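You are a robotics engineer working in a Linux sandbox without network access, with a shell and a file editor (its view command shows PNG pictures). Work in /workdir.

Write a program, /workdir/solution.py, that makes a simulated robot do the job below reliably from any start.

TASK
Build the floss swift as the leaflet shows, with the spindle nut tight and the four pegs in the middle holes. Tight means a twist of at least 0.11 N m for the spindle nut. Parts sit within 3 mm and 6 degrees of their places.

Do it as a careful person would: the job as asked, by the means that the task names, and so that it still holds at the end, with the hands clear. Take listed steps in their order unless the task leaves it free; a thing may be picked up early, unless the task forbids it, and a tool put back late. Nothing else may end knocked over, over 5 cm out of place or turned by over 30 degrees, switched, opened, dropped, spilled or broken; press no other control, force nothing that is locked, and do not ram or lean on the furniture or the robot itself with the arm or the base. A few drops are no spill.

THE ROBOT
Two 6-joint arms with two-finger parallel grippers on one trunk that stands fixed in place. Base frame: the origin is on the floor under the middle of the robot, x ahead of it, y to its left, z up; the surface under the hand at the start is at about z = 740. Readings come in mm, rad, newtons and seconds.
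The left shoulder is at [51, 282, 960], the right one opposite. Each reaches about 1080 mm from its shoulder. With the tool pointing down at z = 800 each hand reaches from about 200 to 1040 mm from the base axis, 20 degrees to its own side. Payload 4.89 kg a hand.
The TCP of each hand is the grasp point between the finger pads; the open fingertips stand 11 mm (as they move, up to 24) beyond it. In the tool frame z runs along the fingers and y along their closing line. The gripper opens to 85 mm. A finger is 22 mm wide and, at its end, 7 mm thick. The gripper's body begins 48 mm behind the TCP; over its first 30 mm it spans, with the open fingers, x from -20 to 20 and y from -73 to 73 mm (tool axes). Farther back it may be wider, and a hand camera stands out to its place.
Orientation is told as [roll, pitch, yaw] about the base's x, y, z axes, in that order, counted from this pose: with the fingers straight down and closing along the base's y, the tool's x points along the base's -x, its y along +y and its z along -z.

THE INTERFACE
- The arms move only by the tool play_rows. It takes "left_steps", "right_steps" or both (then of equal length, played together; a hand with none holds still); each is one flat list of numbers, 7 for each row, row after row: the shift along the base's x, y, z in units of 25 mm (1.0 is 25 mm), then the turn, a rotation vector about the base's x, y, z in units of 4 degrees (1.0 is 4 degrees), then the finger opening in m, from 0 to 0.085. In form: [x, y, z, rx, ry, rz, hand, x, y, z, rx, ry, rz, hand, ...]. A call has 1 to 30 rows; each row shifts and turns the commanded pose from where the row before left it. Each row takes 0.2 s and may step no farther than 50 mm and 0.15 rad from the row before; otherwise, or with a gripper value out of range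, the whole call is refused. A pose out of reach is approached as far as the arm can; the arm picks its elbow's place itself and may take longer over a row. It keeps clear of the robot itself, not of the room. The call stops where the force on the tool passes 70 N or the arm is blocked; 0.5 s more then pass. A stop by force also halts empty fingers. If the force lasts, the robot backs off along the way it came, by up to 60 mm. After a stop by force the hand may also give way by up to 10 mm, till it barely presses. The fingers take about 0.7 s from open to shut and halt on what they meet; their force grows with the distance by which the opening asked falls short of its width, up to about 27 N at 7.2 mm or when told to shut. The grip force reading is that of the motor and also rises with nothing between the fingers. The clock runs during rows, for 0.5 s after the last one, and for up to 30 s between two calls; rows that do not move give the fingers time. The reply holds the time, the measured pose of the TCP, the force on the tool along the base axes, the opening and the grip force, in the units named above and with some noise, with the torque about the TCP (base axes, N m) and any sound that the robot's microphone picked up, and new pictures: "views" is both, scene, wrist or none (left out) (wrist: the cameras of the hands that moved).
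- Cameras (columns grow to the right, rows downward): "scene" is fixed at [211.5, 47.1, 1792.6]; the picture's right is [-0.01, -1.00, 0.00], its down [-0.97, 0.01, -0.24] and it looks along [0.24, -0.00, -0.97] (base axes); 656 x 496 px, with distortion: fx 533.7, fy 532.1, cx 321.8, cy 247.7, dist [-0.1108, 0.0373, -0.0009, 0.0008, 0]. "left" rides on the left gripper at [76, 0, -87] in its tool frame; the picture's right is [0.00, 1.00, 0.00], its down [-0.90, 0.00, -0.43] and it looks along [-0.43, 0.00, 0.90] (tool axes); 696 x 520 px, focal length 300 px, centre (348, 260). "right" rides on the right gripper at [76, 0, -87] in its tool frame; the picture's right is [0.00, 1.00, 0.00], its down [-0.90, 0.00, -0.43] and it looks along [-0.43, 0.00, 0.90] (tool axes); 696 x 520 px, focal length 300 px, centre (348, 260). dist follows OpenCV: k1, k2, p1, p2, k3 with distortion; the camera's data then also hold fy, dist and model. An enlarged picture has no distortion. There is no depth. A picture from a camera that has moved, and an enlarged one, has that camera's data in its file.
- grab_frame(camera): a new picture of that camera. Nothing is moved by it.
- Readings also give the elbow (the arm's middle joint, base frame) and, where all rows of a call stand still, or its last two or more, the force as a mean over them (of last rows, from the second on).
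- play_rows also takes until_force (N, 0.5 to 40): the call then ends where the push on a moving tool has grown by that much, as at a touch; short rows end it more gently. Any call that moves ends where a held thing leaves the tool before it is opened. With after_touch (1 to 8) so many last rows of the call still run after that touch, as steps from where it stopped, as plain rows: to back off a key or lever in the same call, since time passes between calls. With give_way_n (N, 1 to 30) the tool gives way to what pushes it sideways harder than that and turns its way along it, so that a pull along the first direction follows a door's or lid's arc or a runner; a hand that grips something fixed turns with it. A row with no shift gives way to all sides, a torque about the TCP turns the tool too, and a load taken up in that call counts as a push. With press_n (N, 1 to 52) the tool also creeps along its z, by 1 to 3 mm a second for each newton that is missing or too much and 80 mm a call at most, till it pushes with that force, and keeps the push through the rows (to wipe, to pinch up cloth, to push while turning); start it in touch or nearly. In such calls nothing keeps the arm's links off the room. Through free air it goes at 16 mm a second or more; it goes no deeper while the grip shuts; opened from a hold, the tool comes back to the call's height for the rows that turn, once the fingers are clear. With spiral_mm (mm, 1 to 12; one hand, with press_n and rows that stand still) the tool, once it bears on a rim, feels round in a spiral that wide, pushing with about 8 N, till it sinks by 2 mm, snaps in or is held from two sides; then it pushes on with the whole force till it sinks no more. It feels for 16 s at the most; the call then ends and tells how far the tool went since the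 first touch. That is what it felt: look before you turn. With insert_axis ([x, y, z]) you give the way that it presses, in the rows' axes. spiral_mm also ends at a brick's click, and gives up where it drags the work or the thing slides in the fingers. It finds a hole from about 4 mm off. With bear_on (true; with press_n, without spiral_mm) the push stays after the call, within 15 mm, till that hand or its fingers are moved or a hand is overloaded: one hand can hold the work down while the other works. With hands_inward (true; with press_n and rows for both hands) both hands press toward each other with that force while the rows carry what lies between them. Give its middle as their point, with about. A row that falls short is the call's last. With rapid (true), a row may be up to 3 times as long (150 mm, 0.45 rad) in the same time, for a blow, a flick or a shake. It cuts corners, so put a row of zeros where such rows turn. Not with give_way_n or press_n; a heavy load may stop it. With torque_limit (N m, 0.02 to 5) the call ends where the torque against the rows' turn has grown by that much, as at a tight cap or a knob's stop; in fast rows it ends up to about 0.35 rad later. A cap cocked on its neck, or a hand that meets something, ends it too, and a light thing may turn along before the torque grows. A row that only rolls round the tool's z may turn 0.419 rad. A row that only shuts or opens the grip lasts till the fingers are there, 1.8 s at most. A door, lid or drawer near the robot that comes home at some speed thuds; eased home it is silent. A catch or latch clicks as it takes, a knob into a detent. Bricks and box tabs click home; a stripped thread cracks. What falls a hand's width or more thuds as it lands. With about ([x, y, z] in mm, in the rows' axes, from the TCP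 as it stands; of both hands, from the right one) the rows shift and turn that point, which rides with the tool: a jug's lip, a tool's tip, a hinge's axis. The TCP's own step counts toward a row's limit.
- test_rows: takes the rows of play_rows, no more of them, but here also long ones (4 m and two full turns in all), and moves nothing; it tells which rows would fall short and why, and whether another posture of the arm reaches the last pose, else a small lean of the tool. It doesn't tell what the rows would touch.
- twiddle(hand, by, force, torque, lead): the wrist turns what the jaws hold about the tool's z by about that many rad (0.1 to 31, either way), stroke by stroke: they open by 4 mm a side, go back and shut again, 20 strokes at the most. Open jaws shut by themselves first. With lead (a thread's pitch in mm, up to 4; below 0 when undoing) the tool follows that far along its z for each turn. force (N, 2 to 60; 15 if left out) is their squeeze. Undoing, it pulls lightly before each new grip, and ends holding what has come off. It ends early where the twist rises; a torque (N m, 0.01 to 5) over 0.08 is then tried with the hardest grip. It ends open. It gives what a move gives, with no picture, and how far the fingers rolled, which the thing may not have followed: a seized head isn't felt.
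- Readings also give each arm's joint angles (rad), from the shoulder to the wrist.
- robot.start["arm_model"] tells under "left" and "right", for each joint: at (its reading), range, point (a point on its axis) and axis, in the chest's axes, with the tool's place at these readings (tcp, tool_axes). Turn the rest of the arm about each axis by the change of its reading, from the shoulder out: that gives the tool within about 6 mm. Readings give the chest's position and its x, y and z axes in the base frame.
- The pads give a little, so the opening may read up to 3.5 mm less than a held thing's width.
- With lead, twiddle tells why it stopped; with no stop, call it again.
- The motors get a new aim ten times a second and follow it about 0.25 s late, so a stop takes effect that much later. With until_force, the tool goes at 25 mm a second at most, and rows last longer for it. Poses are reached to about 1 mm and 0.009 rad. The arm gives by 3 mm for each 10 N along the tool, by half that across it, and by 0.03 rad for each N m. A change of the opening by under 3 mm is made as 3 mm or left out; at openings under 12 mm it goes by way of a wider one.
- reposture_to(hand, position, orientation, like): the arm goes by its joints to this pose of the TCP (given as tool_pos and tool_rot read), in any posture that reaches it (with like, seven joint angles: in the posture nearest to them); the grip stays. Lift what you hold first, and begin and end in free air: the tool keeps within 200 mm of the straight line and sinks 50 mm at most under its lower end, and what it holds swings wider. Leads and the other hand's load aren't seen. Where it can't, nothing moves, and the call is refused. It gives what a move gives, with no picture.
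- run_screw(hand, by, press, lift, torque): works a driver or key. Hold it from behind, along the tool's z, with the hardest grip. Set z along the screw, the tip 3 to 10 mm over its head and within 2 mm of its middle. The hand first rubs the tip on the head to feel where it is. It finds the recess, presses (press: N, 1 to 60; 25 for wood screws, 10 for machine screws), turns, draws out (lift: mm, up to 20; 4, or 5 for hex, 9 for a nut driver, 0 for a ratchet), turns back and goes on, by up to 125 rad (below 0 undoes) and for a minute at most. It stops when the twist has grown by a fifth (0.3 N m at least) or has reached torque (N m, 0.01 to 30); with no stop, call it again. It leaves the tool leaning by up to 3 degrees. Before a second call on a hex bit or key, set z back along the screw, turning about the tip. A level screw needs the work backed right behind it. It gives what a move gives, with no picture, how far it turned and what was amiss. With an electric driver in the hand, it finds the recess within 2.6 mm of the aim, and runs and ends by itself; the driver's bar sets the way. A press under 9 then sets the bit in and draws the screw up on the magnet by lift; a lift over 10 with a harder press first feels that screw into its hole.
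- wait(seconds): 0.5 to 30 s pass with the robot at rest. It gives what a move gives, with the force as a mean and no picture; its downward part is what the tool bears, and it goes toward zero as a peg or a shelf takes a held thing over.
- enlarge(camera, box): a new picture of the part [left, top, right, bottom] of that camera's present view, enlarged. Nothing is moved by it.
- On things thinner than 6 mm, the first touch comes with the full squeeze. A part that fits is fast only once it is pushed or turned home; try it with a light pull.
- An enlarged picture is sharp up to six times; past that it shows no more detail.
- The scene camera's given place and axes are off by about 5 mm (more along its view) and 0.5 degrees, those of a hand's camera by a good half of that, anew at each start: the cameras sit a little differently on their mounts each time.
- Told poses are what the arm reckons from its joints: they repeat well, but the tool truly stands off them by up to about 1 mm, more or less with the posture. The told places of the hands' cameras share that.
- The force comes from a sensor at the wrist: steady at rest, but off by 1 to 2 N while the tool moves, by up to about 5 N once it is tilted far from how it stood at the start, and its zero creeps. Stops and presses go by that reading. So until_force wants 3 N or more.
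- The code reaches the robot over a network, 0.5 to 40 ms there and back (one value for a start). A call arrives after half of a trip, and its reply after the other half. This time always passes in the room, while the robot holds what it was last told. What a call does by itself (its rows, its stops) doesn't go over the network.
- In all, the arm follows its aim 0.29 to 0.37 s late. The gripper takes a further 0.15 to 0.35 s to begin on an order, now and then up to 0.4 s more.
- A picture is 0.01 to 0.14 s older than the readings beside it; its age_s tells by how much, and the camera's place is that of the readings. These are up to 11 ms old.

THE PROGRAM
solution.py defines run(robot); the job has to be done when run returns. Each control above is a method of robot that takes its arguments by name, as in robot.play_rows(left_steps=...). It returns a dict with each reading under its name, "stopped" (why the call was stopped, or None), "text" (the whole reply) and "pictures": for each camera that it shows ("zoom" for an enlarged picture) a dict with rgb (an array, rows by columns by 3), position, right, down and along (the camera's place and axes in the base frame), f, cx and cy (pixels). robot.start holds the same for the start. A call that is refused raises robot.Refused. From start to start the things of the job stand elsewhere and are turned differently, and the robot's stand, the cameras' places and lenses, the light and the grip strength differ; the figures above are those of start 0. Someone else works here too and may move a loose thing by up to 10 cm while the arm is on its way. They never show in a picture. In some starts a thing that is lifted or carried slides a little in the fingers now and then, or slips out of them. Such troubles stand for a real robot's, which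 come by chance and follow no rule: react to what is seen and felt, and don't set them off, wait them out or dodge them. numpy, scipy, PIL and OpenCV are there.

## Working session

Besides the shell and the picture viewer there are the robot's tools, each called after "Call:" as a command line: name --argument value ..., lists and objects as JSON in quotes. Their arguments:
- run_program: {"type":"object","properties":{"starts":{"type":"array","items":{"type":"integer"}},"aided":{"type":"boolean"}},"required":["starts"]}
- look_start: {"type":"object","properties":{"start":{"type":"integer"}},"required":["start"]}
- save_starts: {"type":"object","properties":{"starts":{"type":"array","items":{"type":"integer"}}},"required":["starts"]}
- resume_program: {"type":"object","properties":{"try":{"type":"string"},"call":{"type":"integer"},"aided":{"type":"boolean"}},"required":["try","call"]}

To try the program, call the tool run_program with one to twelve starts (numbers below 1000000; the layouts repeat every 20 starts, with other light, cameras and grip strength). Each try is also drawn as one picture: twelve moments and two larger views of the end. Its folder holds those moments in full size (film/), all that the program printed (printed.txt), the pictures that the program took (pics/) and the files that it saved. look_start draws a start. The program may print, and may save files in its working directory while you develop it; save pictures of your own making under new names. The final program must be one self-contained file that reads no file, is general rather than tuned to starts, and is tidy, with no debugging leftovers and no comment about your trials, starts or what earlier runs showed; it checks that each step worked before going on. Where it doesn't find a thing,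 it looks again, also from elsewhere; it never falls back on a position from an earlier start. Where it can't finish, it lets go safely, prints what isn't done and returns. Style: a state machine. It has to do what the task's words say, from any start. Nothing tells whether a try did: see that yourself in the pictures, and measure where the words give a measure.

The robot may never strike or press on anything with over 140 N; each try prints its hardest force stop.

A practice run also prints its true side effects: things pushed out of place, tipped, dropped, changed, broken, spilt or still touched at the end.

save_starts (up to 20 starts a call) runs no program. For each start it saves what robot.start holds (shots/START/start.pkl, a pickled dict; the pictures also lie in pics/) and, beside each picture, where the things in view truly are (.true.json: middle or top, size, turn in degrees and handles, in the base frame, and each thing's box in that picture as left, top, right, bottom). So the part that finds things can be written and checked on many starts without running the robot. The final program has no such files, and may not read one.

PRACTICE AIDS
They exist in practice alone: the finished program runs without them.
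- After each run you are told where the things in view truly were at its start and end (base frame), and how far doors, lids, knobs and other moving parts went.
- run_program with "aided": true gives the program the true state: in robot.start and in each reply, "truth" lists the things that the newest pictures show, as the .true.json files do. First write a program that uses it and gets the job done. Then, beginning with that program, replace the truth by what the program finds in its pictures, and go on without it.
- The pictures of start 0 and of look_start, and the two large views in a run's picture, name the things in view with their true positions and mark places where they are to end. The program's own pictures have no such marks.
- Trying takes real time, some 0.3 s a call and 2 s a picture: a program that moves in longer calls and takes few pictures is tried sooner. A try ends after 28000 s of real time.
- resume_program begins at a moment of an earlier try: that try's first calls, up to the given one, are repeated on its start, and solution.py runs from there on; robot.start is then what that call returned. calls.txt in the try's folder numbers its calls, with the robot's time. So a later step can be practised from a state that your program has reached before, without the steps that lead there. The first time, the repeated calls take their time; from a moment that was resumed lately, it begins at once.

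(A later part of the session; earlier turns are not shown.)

```bash
cd /workdir; wc -l src/*.py dev/hook.py; cat src/g_builder.py
```

```text
  176 src/a_geometry.py
  170 src/b_models.py
  202 src/c_vision.py
  137 src/d_finding.py
  155 src/e_hand.py
  151 src/f_planning.py
  610 src/g_builder.py
   74 dev/hook.py
 1675 total
# ----------------------------------------------------------------------------------- the job

Step = namedtuple('Step', 'name shape base seat')
CROSSWISE = pose(turn=90 * DEGREE * Z) @ OVER
FOOT, CROSS, LOWER, UPPER = 'spindle foot', 'cross foot', 'lower arm', 'upper arm'
STEPS = [Step(CROSS, CROSS_FOOT, FOOT, CROSSWISE),
         Step('hub', HUB, FOOT, pose(24 * Z)),
         Step('lower washer', WASHER, FOOT, pose(41.5 * Z)),
         Step(LOWER, ARM, FOOT, pose(52 * Z)),
         Step(UPPER, ARM, LOWER, CROSSWISE),
         Step('upper washer', WASHER, FOOT, pose(62.5 * Z)),
         Step('spindle nut', NUT, FOOT, pose(73 * Z)),
         Step('first peg', PEG, LOWER, pose((PEG_HOLE, 0, 33.5))),
         Step('second peg', PEG, LOWER, pose((-PEG_HOLE, 0, 33.5))),
         Step('third peg', PEG, UPPER, OVER @ pose((PEG_HOLE, 0, 33.5))),
         Step('fourth peg', PEG, UPPER, OVER @ pose((-PEG_HOLE, 0, 33.5)))]
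PEG_STEPS = STEPS[-4:]

SURE = 0.52                         # merit of a fit that is believed
PATIENCE = 10                       # setbacks in one step before the job is given up
THREAD = 6.0                        # how far the nut runs down, at 1 mm a turn
TIGHT, TIGHT_ENOUGH = 0.18, 0.14    # N m
LOOKOUTS = ((-35, 220, 280), (70, 250, 300), (-90, 480, 330), (60, 480, 330), (-130, 200, 330))


class Builder:
    """The state machine: each state is a method that gives the next one."""

    def __init__(self, robot):
        self.robot = robot
        self.left, self.right = Hand(robot, 'left'), Hand(robot, 'right')
        self.hand = self.left                   # the one at work
        self.board = None
        self.room = self.area = TABLE           # what to keep clear of; where parts may lie
        self.built, self.loose, self.doubted = {}, [], []
        self.thing = None                       # the part that is to be taken next
        self.last_left = None                   # a part that was left somewhere, unconfirmed
        self.choice = None                      # the planned grasp or placing
        self.depth = 0.0                        # how far the load goes in
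        self.run_down = 0.0                     # turns that the nut has been given
        self.idle_torque = 0.0
        self.setbacks = Counter()

    def run(self):
        state = self.locate
        while state:
            try:
                state = state()
            except (Setback, self.robot.Refused) as trouble:
                state = None if state == self.give_up else self.setback(trouble)

    def setback(self, reason):
        name = self.step.name if self.step else 'last look'
        print(f'{name}: {reason}')
        self.setbacks[name] += 1
        return self.recover if self.setbacks[name] < PATIENCE else self.give_up

    # What is known

    @property
    def step(self):
        return next((step for step in STEPS if step.name not in self.built), None)

    @property
    def foot(self):
        return self.built[FOOT]

    @property
    def idle_hand(self):
        return self.left if self.hand is self.right else self.right

    def things(self, *without):
        return [thing for thing in (self.board, *self.built.values(), *self.loose)
                if thing and thing not in without]

    def carried(self):
        return [hand.held for hand in (self.left, self.right) if hand.load]

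    def obstacles(self, *without):
        return solids_of(self.things(*without)) + self.room

    def seat(self, step):
        return levelled(self.built[step.base].at @ step.seat)

    def is_seated(self, step, at):
        seat = self.seat(step)
        off, turn = at[:3, 3] - seat[:3, 3], turn_between(seat, at)
        is_square = lean(at) < 8 * DEGREE and (step.shape.is_round or at[2, 2] * seat[2, 2] > 0
                                               and abs(wrap(turn[2], np.pi)) < 8 * DEGREE)
        return is_square and norm(off[:2]) < 4 and abs(off[2]) < (6 if step.shape is PEG else 3)

    def candidates(self):
        """The loose things that would do for the next step, the handiest first."""
        seat = self.seat(self.step)
        things = [thing for thing in self.loose if thing.shape is self.step.shape]
        return sorted(things, key=lambda thing: norm(thing.place - seat[:3, 3])
                      + 500 * norm(thing.at[:3, 2] - seat[:3, 2]) * (thing.shape in (ARM, PEG)))

    # Keeping that up to date

    def fit(self, thing, views, starts, reach, slack):
        """Fits a thing anew near the starts, or raises a setback."""
        others = solids_of(self.things(thing) + self.carried())
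        fit = match(views, thing.shape, starts, reach, slack, others, axes=thing.at[:3, :3])
        if fit.merit < SURE:
            raise Setback(f'the {thing.shape.name} is not where it was expected')
        return fit.at

    def shift(self, name, at, is_whole=False):
        """Notes a built part's new pose, and that of the arms and pegs or of the whole swift with it."""
        moved = at @ inverse(self.built[name].at)
        for other, part in self.built.items():
            if is_whole or other in (LOWER, UPPER) or part.shape is PEG:
                part.at = moved @ part.at

    def refit_feet(self, views, span=18):
        """Fits the spindle foot, or the cross foot where too little of the other is seen."""
        for name in (FOOT, CROSS):
            foot = self.built[name]
            starts = [nudged(foot.at, turn=yaw * DEGREE * Z) for yaw in range(-span, span + 1, 3)]
            try:
                return self.shift(name, self.fit(foot, views, starts, 8.0, LYING_FLAT), is_whole=True)
            except Setback:
                if name == CROSS or CROSS not in self.built:
                    raise

    def refit_arm(self, name, views, span=12):
        """Fits an arm, which turns freely on the spindle and rocks a little."""
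        arm = self.built[name]
        centred = levelled(nudged(arm.at, carry(self.foot.at, 52 * Z) - arm.place))
        starts = [nudged(centred, turn=yaw * DEGREE * Z) for yaw in range(-span, span + 1, 2)]
        self.shift(name, self.fit(arm, views, starts, 5.0, (2, 2, 0.5, 0.5, 0.5, 3)))

    def refit_load(self, view):
        """Sees how the load lies in the fingers now; gives whether it was made out."""
        hand = self.hand
        held, pads = hand.held, carry(hand.tool, 12 * Z)
        for pitches in ((0, -5, 5, -11, 11), (-16, 16, -22, 22, -30, 30, -40, 40)):
            starts = [nudged(held.at, drop * Z, pitch * DEGREE * hand.tool[:3, 1], pads)
                      for drop in (0, -4, -8, 4, 8) for pitch in pitches]
            fit = match([view], held.shape, starts, 7.0, (3, 1, 3, 1, 5, 1), Solids(), 5, hand.tool[:3, :3])
            if fit.merit > SURE:
                hand.load.at = inverse(hand.tool) @ fit.at
                return True
        return False

    def confirm(self, step, views):
        """Counts a step as done if its part is seen in its place, else as not done; gives which."""
        self.built.pop(step.name, None)
        part = Thing(step.shape, self.seat(step))
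        try:
            at = self.fit(part, views, [raised(part.at, rise) for rise in (0, 4, 8)], 3.0, (1, 1, 3, 2, 2, 3))
        except Setback:
            return False
        if self.is_seated(step, at):
            self.adopt(step, at)
        return step.name in self.built

    def adopt(self, step, at):
        """Counts a step as done, with its part seen in the given pose."""
        seat = self.seat(step)
        turn = wrap(heading(at) - heading(seat), np.pi) if step.name == LOWER else 0
        self.built[step.name] = Thing(step.shape, nudged(seat, turn=turn * Z))

    def update_swift(self, views):
        """Finds the swift again, even where it has been pushed away, and its arms and pegs."""
        spans = {name: 44 if mate in self.built else 88 for name, mate in ((FOOT, CROSS), (LOWER, UPPER))}
        try:
            self.refit_feet(views, spans[FOOT])
        except Setback:
            name = LOWER if LOWER in self.built else FOOT
            top, shifts = self.built[name], range(-100, 101, 40)
            starts = [nudged(top.at, (x, y, 0), yaw * DEGREE * Z) for x in shifts for y in shifts
                      for yaw in range(-spans[name], spans[name] + 1, 4)]
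            fit = match(views, top.shape, starts, 21.0, LYING_FLAT, solids_of(self.carried()), 4)
            if fit.merit < SURE:
                raise
            self.shift(name, fit.at, is_whole=True)
            self.refit_feet(views, spans[FOOT])
        if LOWER in self.built:
            self.refit_arm(LOWER, views, spans[LOWER])
        for step in PEG_STEPS if 'spindle nut' in self.built else ():
            self.confirm(step, views)

    # Ways

    def travel(self, hand, goal):
        hand.move(*route(hand, goal, self.obstacles()))

    def post(self, hand, ahead, aside, height):
        """A pose on a hand's own side of the board's middle."""
        middle = carry(self.board.at, 195 * Y) * (1, 1, 0)
        return attitude(middle + (ahead, hand.side * aside, TABLE_TOP + height), 0)

    def park(self, hand):
        self.travel(hand, self.post(hand, -80, 430, 300))

    def use(self, hand):
        """Makes a hand the working one and gets the other out of its way."""
        self.hand = hand
        if abs(self.idle_hand.aim[1, 3] - self.foot.place[1]) < 330:
            self.park(self.idle_hand)

    def withdraw(self, hand, height=TABLE_TOP + 155):
        """Straight up, until the fingertips or the load are over everything."""
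        lowest = carry(hand.aim, body_points(hand))[:, 2].min()
        hand.move(raised(hand.aim, max(0, height - lowest)), pace=CARRYING)

    def take_hold(self, choice):
        """Comes down on a thing and shuts the fingers on it."""
        hand = self.hand
        hand.grip = choice.opening
        hand.reckon()
        self.travel(hand, raised(choice.tool, 26))
        if hand.feel(choice.tool) > 3:
            raise Setback('the fingers met something on the way down')
        hand.set_fingers(0)
        if not -3.5 < hand.opening - choice.width < 2:
            hand.set_fingers(choice.opening)
            raise Setback('the fingers did not shut on the part')

    def wind(self, angle, sink, spin, **limits):
        """Turns the hand about the spindle while it sinks; gives False if a limit ended that."""
        hand, count = self.hand, int(abs(angle) / spin) + 1
        return hand.play([nudged(hand.aim, -sink * share * Z, angle * share * Z, self.foot.place)
                          for share in np.arange(1, count + 1) / count], **limits)

    # States: finding things

    def locate(self):
        """Calibrates the cameras and finds the board by its rack of pegs."""
        unsure = hands = [self.left, self.right]
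        for ahead in (500, 650, 380):
            for hand in hands:
                above = attitude((ahead, 20 + 200 * hand.side, TABLE_TOP + 360), 0)
                hand.move(raised(hand.aim, max(0, above[2, 3] - hand.aim[2, 3])), above)
            unsure = [hand for hand in unsure if not hand.calibrate()]
            views = [hand.look() for hand in hands]
            areas = (tube(130, (0, 2000), *place[:2]) for view in views[::-1]
                     for place, _, score in spots(view, PEG, [], TABLE, 1) if score > 0.6)
            board = next((board for area in areas for board in search(views, [BOARD], [], area)), None)
            if board and not unsure:
                self.board = Thing(BOARD, refine(views, BOARD, board.at, LYING_FLAT, Solids(), 3.0).at)
                back = self.board.solids.skin(1000.0)[:, 0].max()
                leaflet = box((0, 200), (-1000, 1000), (70, 340)).at(pose((back + 18, 0, TABLE_TOP), 36 * DEGREE * Y))
                self.room = TABLE + leaflet
                self.area = box((0, back + 70), self.board.place[1] + np.array([-700, 900]), (0, 2000))
                return self.survey
        raise Setback('the board is not to be seen')

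    def survey(self):
        """Looks over the table, from further places until the part for the next step is seen."""
        remembered, hands = solids_of(self.loose), (self.hand, self.idle_hand)
        self.loose = [self.last_left] if self.last_left and not self.hand.load else []
        is_fresh = False
        for lookout in LOOKOUTS:
            for hand in hands:
                hand.grip = hand.grip if hand.load else WIDE_OPEN
                hand.move(*route(hand, self.post(hand, *lookout), self.obstacles() + remembered))
            views = [hand.look() for hand in hands]
            try:
                if FOOT not in self.built:
                    self.built.update((FOOT, foot) for foot in search(views, [SPINDLE_FOOT], self.things(), self.area))
                elif not is_fresh:
                    self.update_swift(views)
            except Setback:
                continue
            is_fresh = FOOT in self.built
            if is_fresh:
                wanted = Counter(step.shape for step in STEPS if step.name not in self.built)
                wanted.subtract(thing.shape for thing in self.loose + self.carried())
                self.loose += search(views, sorted(wanted.elements(), key=lambda shape: shape.is_round),
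                                     self.things() + self.carried() + self.doubted, self.area)
                if self.hand.load or not self.step or self.candidates():
                    return self.choose
        self.doubted = []
        raise Setback('the part is nowhere to be seen' if is_fresh else 'the spindle is nowhere to be seen')

    def choose(self):
        """Decides what comes next."""
        if self.hand.load:
            self.use(self.hand)
            return self.align
        if not self.step:
            self.use(self.hand)
            return self.true_up
        if not self.candidates():
            return self.survey
        self.thing, self.last_left = self.candidates()[0], None
        self.use(self.left if self.thing.place[1] > self.foot.place[1] + 20 else self.right)
        return self.approach

    # States: taking a part

    def approach(self):
        """Measures the part from two places, the second right over it, and plans the grasp."""
        hand, thing, step = self.hand, self.thing, self.step
        hand.grip = min(thing.shape.width + 22, WIDE_OPEN)
        yaw = 0 if thing.shape.is_round else wrap(heading(thing.at), np.pi)
        goal = attitude(thing.place + 40 * level(yaw) - 45 * hand.side * level(yaw + np.pi / 2)
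                        + (thing.shape.height / 2 + 50) * Z, yaw)
        while not is_clear(hand, [goal], self.obstacles(), 20):
            goal = raised(goal, 10)
        views = []
        for _ in range(4):
            self.travel(hand, goal)
            views[1:] = [hand.look(thing.points)]
            self.measure(thing, views)
            off = thing.place - self.seat(step)[:3, 3]
            if thing.shape is NUT and norm(off[:2]) < 4:
                self.loose.remove(thing)
                self.run_down = THREAD - np.clip(off[2], 0, THREAD)
                return self.screw
            if self.is_seated(step, thing.at):
                self.loose.remove(thing)
                self.adopt(step, thing.at)
                return self.choose
            holds = round_holds(thing) if thing.shape.is_round else bar_holds(thing, (36, 52, 70))
            self.choice = best_choice(hand, grasps(holds), self.obstacles(thing), thing.solids)
            if not self.choice:
                return self.shove
            goal, hand.grip = raised(self.choice.tool, 38), self.choice.opening
            if len(views) == 2 and norm(goal[:3, 3] - hand.aim[:3, 3]) < 15 and norm(turn_between(goal, hand.aim)) < 0.3:
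                break
        return self.pick

    def measure(self, thing, views):
        """Fits a loose thing, whichever way it lies, and the bars close by it."""
        starts = [raised(thing.at, rise) for rise in (0, -3, 3, -7, 7)]
        if thing.shape in (HUB, NUT, WASHER):
            starts += resting(views[0].eye, thing.place, thing.shape, postures(thing.shape, False)[0],
                              self.obstacles(thing))
        elif not thing.shape.is_round:
            starts += [start @ OVER for start in starts]
        slack = (5, 5, 5, 6, 6, 3)
        try:
            thing.at = self.fit(thing, views, starts, 10.0, slack)
        except Setback:
            views[:] = [self.hand.look()]
            found = search(views, [thing.shape], self.things(thing), tube(120, (0, 2000), *thing.place[:2]))
            if not found:
                self.doubted += [thing] * thing.shape.is_round
                raise
            thing.at = found[0].at
        for other in self.loose:
            if other is not thing and not other.shape.is_round and other.solids.clearance(thing.points) < 28:
                other.at = self.fit(other, views, [other.at], 5.0, (3, 3, 1, 0.5, 0.5, 2))

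    def pick(self):
        """Grips the part and lifts it."""
        hand, thing = self.hand, self.thing
        self.take_hold(self.choice)
        self.loose.remove(thing)
        hold = inverse(hand.tool) @ thing.at
        hand.load = Thing(thing.shape, nudged(hold, -hold[1, 3] * Y))
        hand.move(raised(hand.aim, 25), pace=8.0)
        if hand.opening < self.choice.width - 4:
            raise Setback(f'the {thing.shape.name} slipped out of the fingers')
        return self.align

    def shove(self):
        """Drags a part that is hemmed in to where there is more room, with the fingertips on its top."""
        hand, thing = self.hand, self.thing
        way = way_out(thing, self.obstacles(thing))
        top = thing.place * (1, 1, 0) + (thing.points[:, 2].max() + fingertip(0) + 1) * Z
        touches = [Choice(abs(yaw) / 2, attitude(top, yaw), 0, 0) for yaw in YAWS]
        choice = best_choice(hand, touches, self.obstacles(thing))
        if not choice:
            self.doubted.append(thing)
            raise Setback(f'there is no room for the fingers at the {thing.shape.name}')
        hand.set_fingers(0)
        self.travel(hand, raised(choice.tool, 8))
        hand.feel(raised(choice.tool, -12))
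        hand.move(raised(hand.aim, -2.5))
        hand.play(hand.path(hand.aim, nudged(hand.aim, way), 4.0), until_force=15.0)
        hand.move(raised(hand.aim, 20))
        return self.setback(f'the {thing.shape.name} had to be moved to make room for the fingers')

    def set_down(self):
        """Puts the load on a free spot of the board, to be taken anew."""
        hand, obstacles = self.hand, self.obstacles()
        places = [carry(self.board.at, (x, 195 + hand.side * y, -8)) for x in range(-100, 61, 40)
                  for y in range(90, 331, 40)]
        places.sort(key=lambda place: -obstacles.clearance((place + 45 * Z)[None], 45)
                    - obstacles.only(obstacles.tops() > place[2] + 3).clearance(place[None], 70))
        choice = best_choice(hand, layings(hand, places[:4], obstacles), obstacles)
        if not choice:
            raise Setback(f'there is no place to put the {hand.load.shape.name} down')
        self.travel(hand, raised(choice.tool, 25))
        hand.feel(choice.tool, 3.0)
        part = hand.held
        hand.let_go(choice.opening)
        self.loose.append(part)
        self.withdraw(hand)
        return self.setback(f'the {part.shape.name} sat badly in the fingers and was put down')

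    # States: fitting a part

    def plan_placing(self):
        """Chooses how the load goes to its seat; gives whether there is a way."""
        hand, step = self.hand, self.step
        seat, radial = self.seat(step), None
        if step.shape is PEG:
            radial, depth = unit((seat[:3, 3] - self.foot.place) * (1, 1, 0)), PEG_STEM
        else:
            depth = self.foot.place[2] + TIP - seat[2, 3] + step.shape.height / 2
        for short in {NUT: [THREAD - 0.5], PEG: [1.5]}.get(step.shape, [0.7, 1.7, 3.0]):
            choices = placings(hand, raised(seat, short), hand.opening, radial)
            self.choice, self.depth = best_choice(hand, choices, self.obstacles()), depth - short
            if self.choice:
                return True
        return False

    def entry(self):
        """The hole or the spindle's tip that the next part goes onto."""
        if self.step.shape is PEG:
            return carry(self.seat(self.step), -25.5 * Z)
        return carry(self.foot.at, TIP * Z)

    def align(self):
        """Carries the load close to its seat, measures the two in one picture and lines them up."""
        hand, step = self.hand, self.step
        if not self.plan_placing():
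            return self.set_down
        marks = self.entry() + ring(5.0, 0)[:, :3]
        self.travel(hand, viewpoint(hand, raised(self.choice.tool, self.depth + 12), marks, self.obstacles()))
        held = hand.held
        core = held.points[norm((held.points - held.place)[:, :2], axis=1) < 45]
        views = [hand.look(np.r_[core, self.entry() + ring(22.0, 0)[:, :3]]), hand.look()]
        if not self.refit_load(views[0]):
            return self.set_down
        if step.base == FOOT:
            self.refit_feet(views)
        else:
            self.refit_arm(step.base, views)
        if not self.plan_placing():
            return self.set_down
        hand.reckon()
        over = raised(self.choice.tool, self.depth + 4)
        hand.move(raised(over, max(4, hand.aim[2, 3] - over[2, 3])), over, pace=12.0)
        hand.steady(over, self.entry() + 4 * Z)
        return self.insert_peg if step.shape is PEG else self.thread

    def thread(self):
        """Lowers the load over the spindle, trying a little to the sides where it catches."""
        hand, step, goal = self.hand, self.step, self.choice.tool
        self.last_left = Thing(step.shape, raised(self.seat(step), THREAD * (step.shape is NUT)))
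        for count in range(1, 11):
            left = hand.feel(goal)
            if left < 1.8:
                return self.start_nut if step.shape is NUT else self.release
            aside = 0.5 * np.sqrt(count) * level(2.4 * count)
            hand.move(raised(hand.aim, 2), nudged(goal, aside + (left + 2) * Z))
        raise Setback('the part did not go down the spindle')

    def dip(self, hole):
        """How far the arm has been tipped down at one of its holes."""
        hand, arm = self.hand, self.built[self.step.base]
        down = unit(np.cross(Z, hole - arm.place))
        starts = [nudged(arm.at, turn=tilt * DEGREE * down) for tilt in (0, 2, 4)]
        views = [hand.look(hole + ring(40.0, 0)[:, :3]), hand.look()]
        tipped = self.fit(arm, views, starts, 2.0, (0.3, 0.3, 0.3, 1, 3, 2))
        return hole[2] - carry(tipped @ inverse(arm.at), hole)[2]

    def insert_peg(self):
        """Enters the peg half way; where that tips the arm, sways it until the arm comes up round it."""
        hand, goal, hole = self.hand, self.choice.tool, self.entry()
        outward = unit((hole - self.foot.place) * (1, 1, 0))
        if hand.feel(raised(goal, 5.5), 3.0) < 2:
            for sway in (0, 1.2, 2.0):
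                if sway:
                    hand.play([nudged(hand.aim, share * sway * outward) for share in (1, 1, 0, -1, -1, 0, 0)])
                if self.dip(hole) < 3:
                    hand.feel(goal, 3.0)
                    return self.release
        hand.move(raised(hand.aim, 20), pace=CREEPING)
        raise Setback('the peg missed its hole')

    def release(self):
        """Lets go of the part and sees that it sits in its place."""
        hand, step = self.hand, self.step
        hand.let_go(hand.opening + 13)
        points = Thing(step.shape, self.seat(step)).points
        self.withdraw(hand, max(points[:, 2].max(), self.foot.place[2] + TIP) + 15)
        if not self.confirm(step, [hand.look(points)]):
            raise Setback(f'the {step.name} is not seated')
        self.doubted, self.last_left = [], None
        return self.true_up if step.shape is NUT else self.choose

    # States: the nut

    def start_nut(self):
        """Gives the nut its first part of a turn, as it is held."""
        hand = self.hand
        hand.load = None
        angle = min(hand.roll(hand.aim) + ROLL_LIMIT, 2.0)
        self.wind(-angle, 0, 0.13)
        self.run_down = angle / (2 * np.pi)
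        return self.screw

    def regrip_nut(self):
        """Takes the nut anew, with the wrist wound back."""
        hand = self.hand
        nut = self.last_left = Thing(NUT, raised(self.seat(self.step), max(THREAD - self.run_down, 0)))
        hand.let_go(NUT.width + 13)
        grasp = attitude(nut.place + (fingertip(NUT.width) - 2.5) * Z, yaw_of(hand.aim))
        if hand.aim[2, 3] > grasp[2, 3] + 15:
            self.travel(hand, raised(grasp, 15))
        hand.move(grasp, pace=5.0)
        self.wind(ROLL_LIMIT - hand.roll(hand.aim), 0, 0.41)
        hand.set_fingers(0)
        if abs(hand.opening - NUT.width) > 3:
            raise Setback('the nut is no longer on the spindle')
        self.idle_torque = hand.torque[2]

    def screw(self):
        """Runs the nut down until it meets the spindle's shoulder, bearing on it to keep the swift still."""
        hand, stroke = self.hand, 2 * ROLL_LIMIT
        while self.run_down < THREAD + 4:
            push, spin = (3.5, 0.19) if self.run_down > THREAD - 2 else (1.2, 0.41)
            self.regrip_nut()
            hand.move(raised(hand.aim, -push))
            before = hand.roll(hand.aim)
            is_free = self.wind(-stroke, stroke / (2 * np.pi), spin, torque_limit=0.08)
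            self.run_down += (before - hand.roll(hand.tool)) / (2 * np.pi)
            if not is_free:
                return self.tighten
            hand.move(raised(hand.aim, push))
        raise Setback('the nut does not come tight')

    def tighten(self):
        """Turns the nut on in small steps until the wrist feels enough twist."""
        hand = self.hand
        if hand.roll(hand.aim) < 1.2 - ROLL_LIMIT:
            self.regrip_nut()
        hand.move(raised(hand.aim, -5))
        twists, reached = [0], 0
        while reached < TIGHT and len(twists) <= 16:
            hand.play([nudged(hand.aim, turn=-0.07 * Z, about=self.foot.place)] * 2)
            twists.append(hand.torque[2] - self.idle_torque)
            reached = max(reached, np.mean(twists[-2:]))
        hand.move(raised(hand.aim, 4))
        if reached < TIGHT_ENOUGH:
            raise Setback('the nut is not tight yet')
        return self.release

    # States: finishing

    def true_up(self):
        """Looks down on the swift and turns its arms until they stand over the feet."""
        hand = self.hand
        for attempt in range(4):
            hand.grip = WIDE_OPEN
            self.travel(hand, attitude(self.foot.place + (15, 55 * hand.side, 195), 0))
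            views = [hand.look()]
            self.refit_feet(views, 44)
            self.refit_arm(LOWER, views, 44)
            off = wrap(heading(self.built[LOWER].at) - heading(self.foot.at), np.pi)
            if abs(off) < 2 * DEGREE:
                return self.choose if self.step else self.inspect
            arms = [self.built[LOWER], self.built[UPPER]]
            holds = [hold for arm in arms for hold in bar_holds(arm, (105, 52))]
            choice = best_choice(hand, grasps(holds), self.obstacles(*arms), solids_of(arms))
            if not choice:
                break
            self.take_hold(choice)
            self.wind(-off, 0, 0.05)
            hand.let_go(choice.opening)
            self.shift(LOWER, nudged(self.built[LOWER].at, turn=-off * Z))
            self.withdraw(hand)
        raise Setback('the arms do not stand over the feet')

    def inspect(self):
        """Sees that every peg is still in its hole."""
        for step in PEG_STEPS:
            if not self.confirm(step, [self.hand.look(self.built[step.name].points)]):
                raise Setback('the peg is not in its hole')
        return self.finish

    def finish(self):
        self.park(self.hand)
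        print('The floss swift is built.')

    def get_free(self):
        """Opens the fingers unless they carry a load, and takes the hand up."""
        hand = self.hand
        hand.play([hand.aim] * 2)
        if hand.grip == 0 and not (hand.load and hand.opening > 8):
            hand.let_go(hand.opening + 13)
        self.withdraw(hand)

    def recover(self):
        """Gets the working hand free, to look at everything again."""
        if not self.board:
            return self.locate
        self.get_free()
        return self.survey

    def give_up(self):
        """Tells what is left, puts down what is held and gets out of the way."""
        print('Not done:', ', '.join(step.name for step in STEPS if step.name not in self.built) or 'the last look')
        if self.board:
            self.get_free()
            if self.hand.load:
                self.set_down()
            self.park(self.hand)


def run(robot):
    Builder(robot).run()
```

```bash
cd /workdir; cat src/e_hand.py; cat dev/hook.py; cat dev/mk.sh
```

```text
# ------------------------------------------------------------------------------------- hands

DOWN = pose(turn=np.pi * Y)
WIDE_OPEN = 85.0
ROLL_LIMIT = 2.75                   # of the last joint, to either side
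BRISK, CARRYING, CREEPING = 45.0, 18.0, 3.0         # mm a row
TOUCH = 4.0                         # N


class Setback(Exception):
    """Something did not go as it should."""


def attitude(place, yaw, pitch=0.0):
    """A tool pose with the fingers down; a positive pitch raises the camera's side."""
    return pose(place, yaw * Z) @ DOWN @ pose(turn=pitch * Y)


def yaw_of(tool):
    return heading(nudged(tool, turn=swing(tool[:3, 2], -Z)) @ DOWN)


class Hand:
    """One arm with its gripper and camera. load is what it holds, posed in the tool frame."""

    def __init__(self, robot, name):
        self.robot, self.name, self.side = robot, name, 1 if name == 'left' else -1
        self.mount, self.cast, self.load = CAMERA_MOUNT, np.zeros(3), None
        self.note(robot.start)
        self.aim, self.grip = self.tool, WIDE_OPEN

    def note(self, reply):
        place, angles, self.opening, self.force, self.torque = (
            reply[f'{self.name}_{key}']
            for key in ('tool_pos', 'tool_rot', 'opening', 'wrist_force', 'wrist_torque'))
        self.tool = pose(place, Rotation.from_euler('xyz', angles).as_rotvec()) @ DOWN

    @property
    def held(self):
        """The load where it now is."""
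        return Thing(self.load.shape, self.tool @ self.load.at)

    def bearing(self, place):
        """The way in which the arm stretches out to a place."""
        x, y = place[0] - 60, place[1] - self.side * 420
        return np.arctan2(y, x) + self.side * np.arcsin(132 / max(np.hypot(x, y), 140))

    def roll(self, tool):
        return wrap(yaw_of(tool) - self.bearing(tool[:3, 3]))

    def wrist(self, tool):
        """The middle of the joint at the end of the forearm."""
        across = level(self.bearing(tool[:3, 3]) + np.pi / 2)
        return carry(tool, -242 * Z) + 100 * unit(np.cross(across, tool[:3, 2]))

    def path(self, first, last, pace, spin=0.14):
        """Poses along a straight line, with the wrist rolling the way that its joint allows."""
        rolls = np.array([self.roll(first), self.roll(last)])
        tilts = np.array([swing(-Z, tool[:3, 2]) for tool in (first, last)])
        places = np.array([first[:3, 3], last[:3, 3]])
        yaws = rolls + [self.bearing(place) for place in places]
        turn = abs(yaws[1] - yaws[0]) * 1.03 + norm(tilts[1] - tilts[0])
        count = int(max(norm(places[1] - places[0]) / pace, turn / spin)) + 1
        shares = [np.array([1 - share, share]) for share in np.arange(1, count + 1) / count]
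        return [pose(share @ places, share @ tilts) @ attitude((0, 0, 0), share @ yaws) for share in shares]

    def rows(self, poses):
        rows = [[*(last[:3, 3] - first[:3, 3]) / 25, *turn_between(first, last) / (4 * DEGREE), self.grip / 1000]
                for first, last in zip([self.aim] + poses, poses)]
        return {f'{self.name}_steps': np.round(rows, 6).ravel().tolist()}

    def reaches(self, tool):
        poses = self.path(self.aim, tool, 80.0, 0.4)
        return 'every row is in reach' in self.robot.test_rows(**self.rows(poses))['text']

    def play(self, poses, **limits):
        """Goes through the poses; gives False if one of the limits ended that early."""
        for first in range(0, len(poses), 30):
            part = poses[first:first + 30]
            reply = self.robot.play_rows(**self.rows(part), **limits)
            self.note(reply)
            self.aim = self.tool if reply['stopped'] else part[-1]
            if reply['stopped']:
                if 'asked' not in reply['stopped']:
                    raise Setback(reply['stopped'])
                return False
        return True

    def move(self, *goals, pace=None):
        """Goes from goal to goal through free air, and comes to rest."""
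        poses = [self.aim]
        for goal in goals:
            if not np.allclose(goal, poses[-1], atol=1e-3):
                poses += self.path(poses[-1], goal, pace or (CARRYING if self.load else BRISK)) + [goal]
        self.play(poses[1:])

    def reckon(self):
        """Counts the next moves from where the tool really is."""
        self.aim = self.tool

    def steady(self, goal, point):
        """Brings a point that rides with the tool exactly to where it is in the goal pose.

        The arm rounds steps of under a millimetre, so each correction goes out and back.
        """
        for share in (1, 0.8, 0.6, 0.6, 0.6, 0.6):
            miss = point - carry(self.tool @ inverse(goal), point)
            if norm(miss[:2]) < 0.3 and abs(miss[2]) < 1.5:
                break
            target = nudged(self.aim, share * miss)
            self.play([nudged(target, (1.7, 1.7, 2)), target])

    def feel(self, goal, force=TOUCH):
        """Creeps straight down to a goal's height until something is touched; gives what is left."""
        self.play(self.path(self.aim, raised(self.aim, goal[2, 3] - self.tool[2, 3]), CREEPING), until_force=force)
        return self.tool[2, 3] - goal[2, 3]

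    def set_fingers(self, opening):
        self.grip = min(opening, WIDE_OPEN)
        self.play([self.aim])

    def let_go(self, opening):
        self.load = None
        self.set_fingers(opening)
        self.reckon()

    def look(self, points=None):
        """A new view, enlarged round the given points."""
        if points is None:
            picture = self.robot.grab_frame(camera=self.name)['pictures'][self.name]
        else:
            picture = self.enlarge(points)
        return View(picture, self.tool, self.mount, self.opening, self.cast)

    def enlarge(self, points):
        whole = self.robot.start['pictures'][self.name]
        size = np.array(whole['rgb'].shape[1::-1])
        local = carry(inverse(self.tool @ self.mount), points)
        pixels = whole['f'] * local[:, :2] / np.maximum(local[:, 2:], 1) + (whole['cx'], whole['cy'])
        pixels = np.clip(pixels, 0, size)
        half = size / 2 * np.clip(((np.ptp(pixels, axis=0) + 40) / size).max(), 1 / 6, 0.98)
        middle = np.clip((pixels.min(0) + pixels.max(0)) / 2, half, size - half)
        corners = np.r_[middle - half, middle + half].round(2).tolist()
        return self.robot.enlarge(camera=self.name, box=corners)['pictures']['zoom']

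    def calibrate(self):
        """Learns the camera's place and colour cast; gives whether the fingers were made out."""
        marks = np.concatenate(hand_marks(self.opening).edges)[:, :3]
        fit = calibrate(self.enlarge(carry(self.tool, marks)), self.opening)
        if fit.quality > 0.8:
            self.mount = fit.at
        self.cast = self.cast + self.look().cast()
        return fit.quality > 0.8




# ---- development logging
import pickle as _pk, time as _tm, traceback as _tb
_S = dict(n=0, t=0.0, truth=[], views=0)
_NAMES = {'spindle foot':'spindle foot','cross foot':'cross foot','arm':'swift arm','hub':'wooden hub','washer':'nylon washer','spindle nut':'spindle nut','peg':'swift peg'}
def _log(*a):
    with open('log.txt', 'a') as f: print(*a, file=f)
def _f(v, n=1): return '[' + ' '.join('%.*f' % (n, x) for x in v) + ']'
class _Robot:
    def __init__(s, r): s.r = r; s.start = r.start; s.Refused = r.Refused
    def __getattr__(s, name):
        def call(**k):
            r = getattr(s.r, name)(**k); _S['n'] += 1; _S['t'] = r.get('time_s', _S['t'])
            if 'truth' in r and r.get('pictures'): _S['truth'] = r['truth']
            if name == 'play_rows':
                h = 'left' if 'left_steps' in k else 'right'
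                heard = [l for l in r['text'].split('\n') if l.startswith('heard')]
                _log('   c%d t%.1f %s n%d' % (_S['n'], _S['t'], h[0], len(k[h + '_steps']) // 7), _f(r[h + '_tool_pos']), _f(np.degrees(r[h + '_tool_rot'])), 'F', _f(r[h + '_wrist_force']), 'Tz %.2f' % r[h + '_wrist_torque'][2], 'o', r[h + '_opening'], 'g', r[h + '_grip_force'], *[a for a in k if 'steps' not in a], 'STOP ' + (r['stopped'][11:17] if 'asked' in r['stopped'] else r['stopped'][:90]) if r['stopped'] else '', *heard)
            if name == 'test_rows' and 'every row' not in r['text']: _log('   test', r['text'][:200].replace('\n', ' '))
            return r
        return call
_play = Hand.play
def _pl(self, poses, **k):
    r = _play(self, poses, **k)
    if poses and r: _log('        e', _f(self.tool[:3, 3] - poses[-1][:3, 3]), _f(np.degrees(turn_between(poses[-1], self.tool))))
    return r
Hand.play = _pl
_view_init = View.__init__
def _vi(self, picture, tool, mount, opening, cast=(0, 0, 0)):
    _view_init(self, picture, tool, mount, opening, cast); self.n = _S['n']
    _pk.dump((picture, tool, mount, opening, cast, _S['truth']), open('v%03d.pkl' % _S['n'], 'wb'))
View.__init__ = _vi
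_match = match
def match(views, shape, starts, reach, slack, others, tries=3, axes=np.eye(3)):
    t = _tm.process_time(); fit = _match(views, shape, starts, reach, slack, others, tries, axes)
    if _S.get('quiet'): return fit
    _S['m'] = _S.get('m', 0) + 1
    _pk.dump(([v.n for v in views], shape.name, starts, reach, slack, (others.poses, others.halves, others.rounds), tries, axes, fit.at), open('m%03d.pkl' % _S['m'], 'wb'))
    T = [np.array(x['centre']) - (33 * Z if shape is SPINDLE_FOOT else 0) for x in _S['truth'] if x['name'] == _NAMES.get(shape.name)]
    e = 'err ' + _f(min((fit.at[:3, 3] - c for c in T), key=norm)) if T else ''
    _log('      m%d' % _S['m'], shape.name, 'v', [v.n for v in views], 'merit %.2f seen %d' % (fit.merit, fit.seen), _f(fit.at[:3, 3]), 'tilt', _f(np.degrees(swing(np.copysign(Z, fit.at[2, 2]), fit.at[:3, 2]))[:2]), 'up' if fit.at[2, 2] > 0 else 'dn', 'yaw %.1f' % np.degrees(heading(fit.at)), 'd', _f(fit.at[:3, 3] - starts[0][:3, 3]), e, '%.2fs' % (_tm.process_time() - t))
    return fit
_search = search
def search(views, wanted, known, area):
    _S['quiet'] = 1; t = _tm.process_time(); found = _search(views, wanted, known, area); _S['quiet'] = 0
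    _log('      search v', [v.n for v in views], len(wanted), '%.1fs' % (_tm.process_time() - t), *['%s%s%d' % (x.shape.name[:9], _f(x.place, 0), np.degrees(np.arccos(np.clip(x.at[2, 2], -1, 1)))) for x in found])
    return found
_best = best_choice
def best_choice(hand, choices, obstacles, thing=Solids()):
    t = _tm.process_time(); c = _best(hand, choices, obstacles, thing)
    _log('      choice', c and ('cost %.1f room %.1f' % (c.cost, room_for(hand, c, obstacles, thing)), _f(c.tool[:3, 3]), 'yaw %d pitch %d open %d' % (np.degrees(yaw_of(c.tool)), np.degrees(np.arcsin(c.tool[2, 0])), c.opening)), '%.2fs' % (_tm.process_time() - t))
    return c
def _state(name):
    f = getattr(Builder, name)
    def g(self):
        _log('%s (%s) c%d t%.0f wall %.0f' % (name.upper(), self.step and self.step.name, _S['n'], _S['t'], _tm.time() - _S['w']))
        try: _pk.dump(dict(board=self.board and self.board.at, built={k: v.at for k, v in self.built.items()}, loose=[(x.shape.name, x.at) for x in self.loose], room=vars(self.room), area=vars(getattr(self, 'area', TABLE)), hand=self.hand.name, hands={h.name: (h.aim, h.grip, h.mount, h.cast, h.load and (h.load.shape.name, h.load.at)) for h in self.hands}, state=name), open('s%03d_%s.pkl' % (_S['n'], name), 'wb'))
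        except Exception as e: _log('no dump', e)
        try: return f(self)
        finally: pass
    setattr(Builder, name, g)
for _n in 'locate survey choose approach pick shove align thread insert_peg release set_down start_nut screw tighten true_up inspect finish recover give_up turn_over resume_nut'.split():
    if hasattr(Builder, _n): _state(_n)
_sb = Builder.setback
def _setback(self, reason):
    _log('SETBACK', reason); return _sb(self, reason)
Builder.setback = _setback
def run(robot):
    _S['w'] = _tm.time()
    try: Builder(_Robot(robot)).run()
    except Exception:
        _log(_tb.format_exc()); raise
    _log('END t%.0f wall %.0f' % (_S['t'], _tm.time() - _S['w']))
#!/bin/bash
cd /workdir; cat src/[a-z]_*.py > solution.py; if [ "$1" != clean ]; then cat dev/hook.py >> solution.py; [ -n "$1" ] && cat dev/$1 >> solution.py; fi; python -c "import solution" && wc -l solution.py
```

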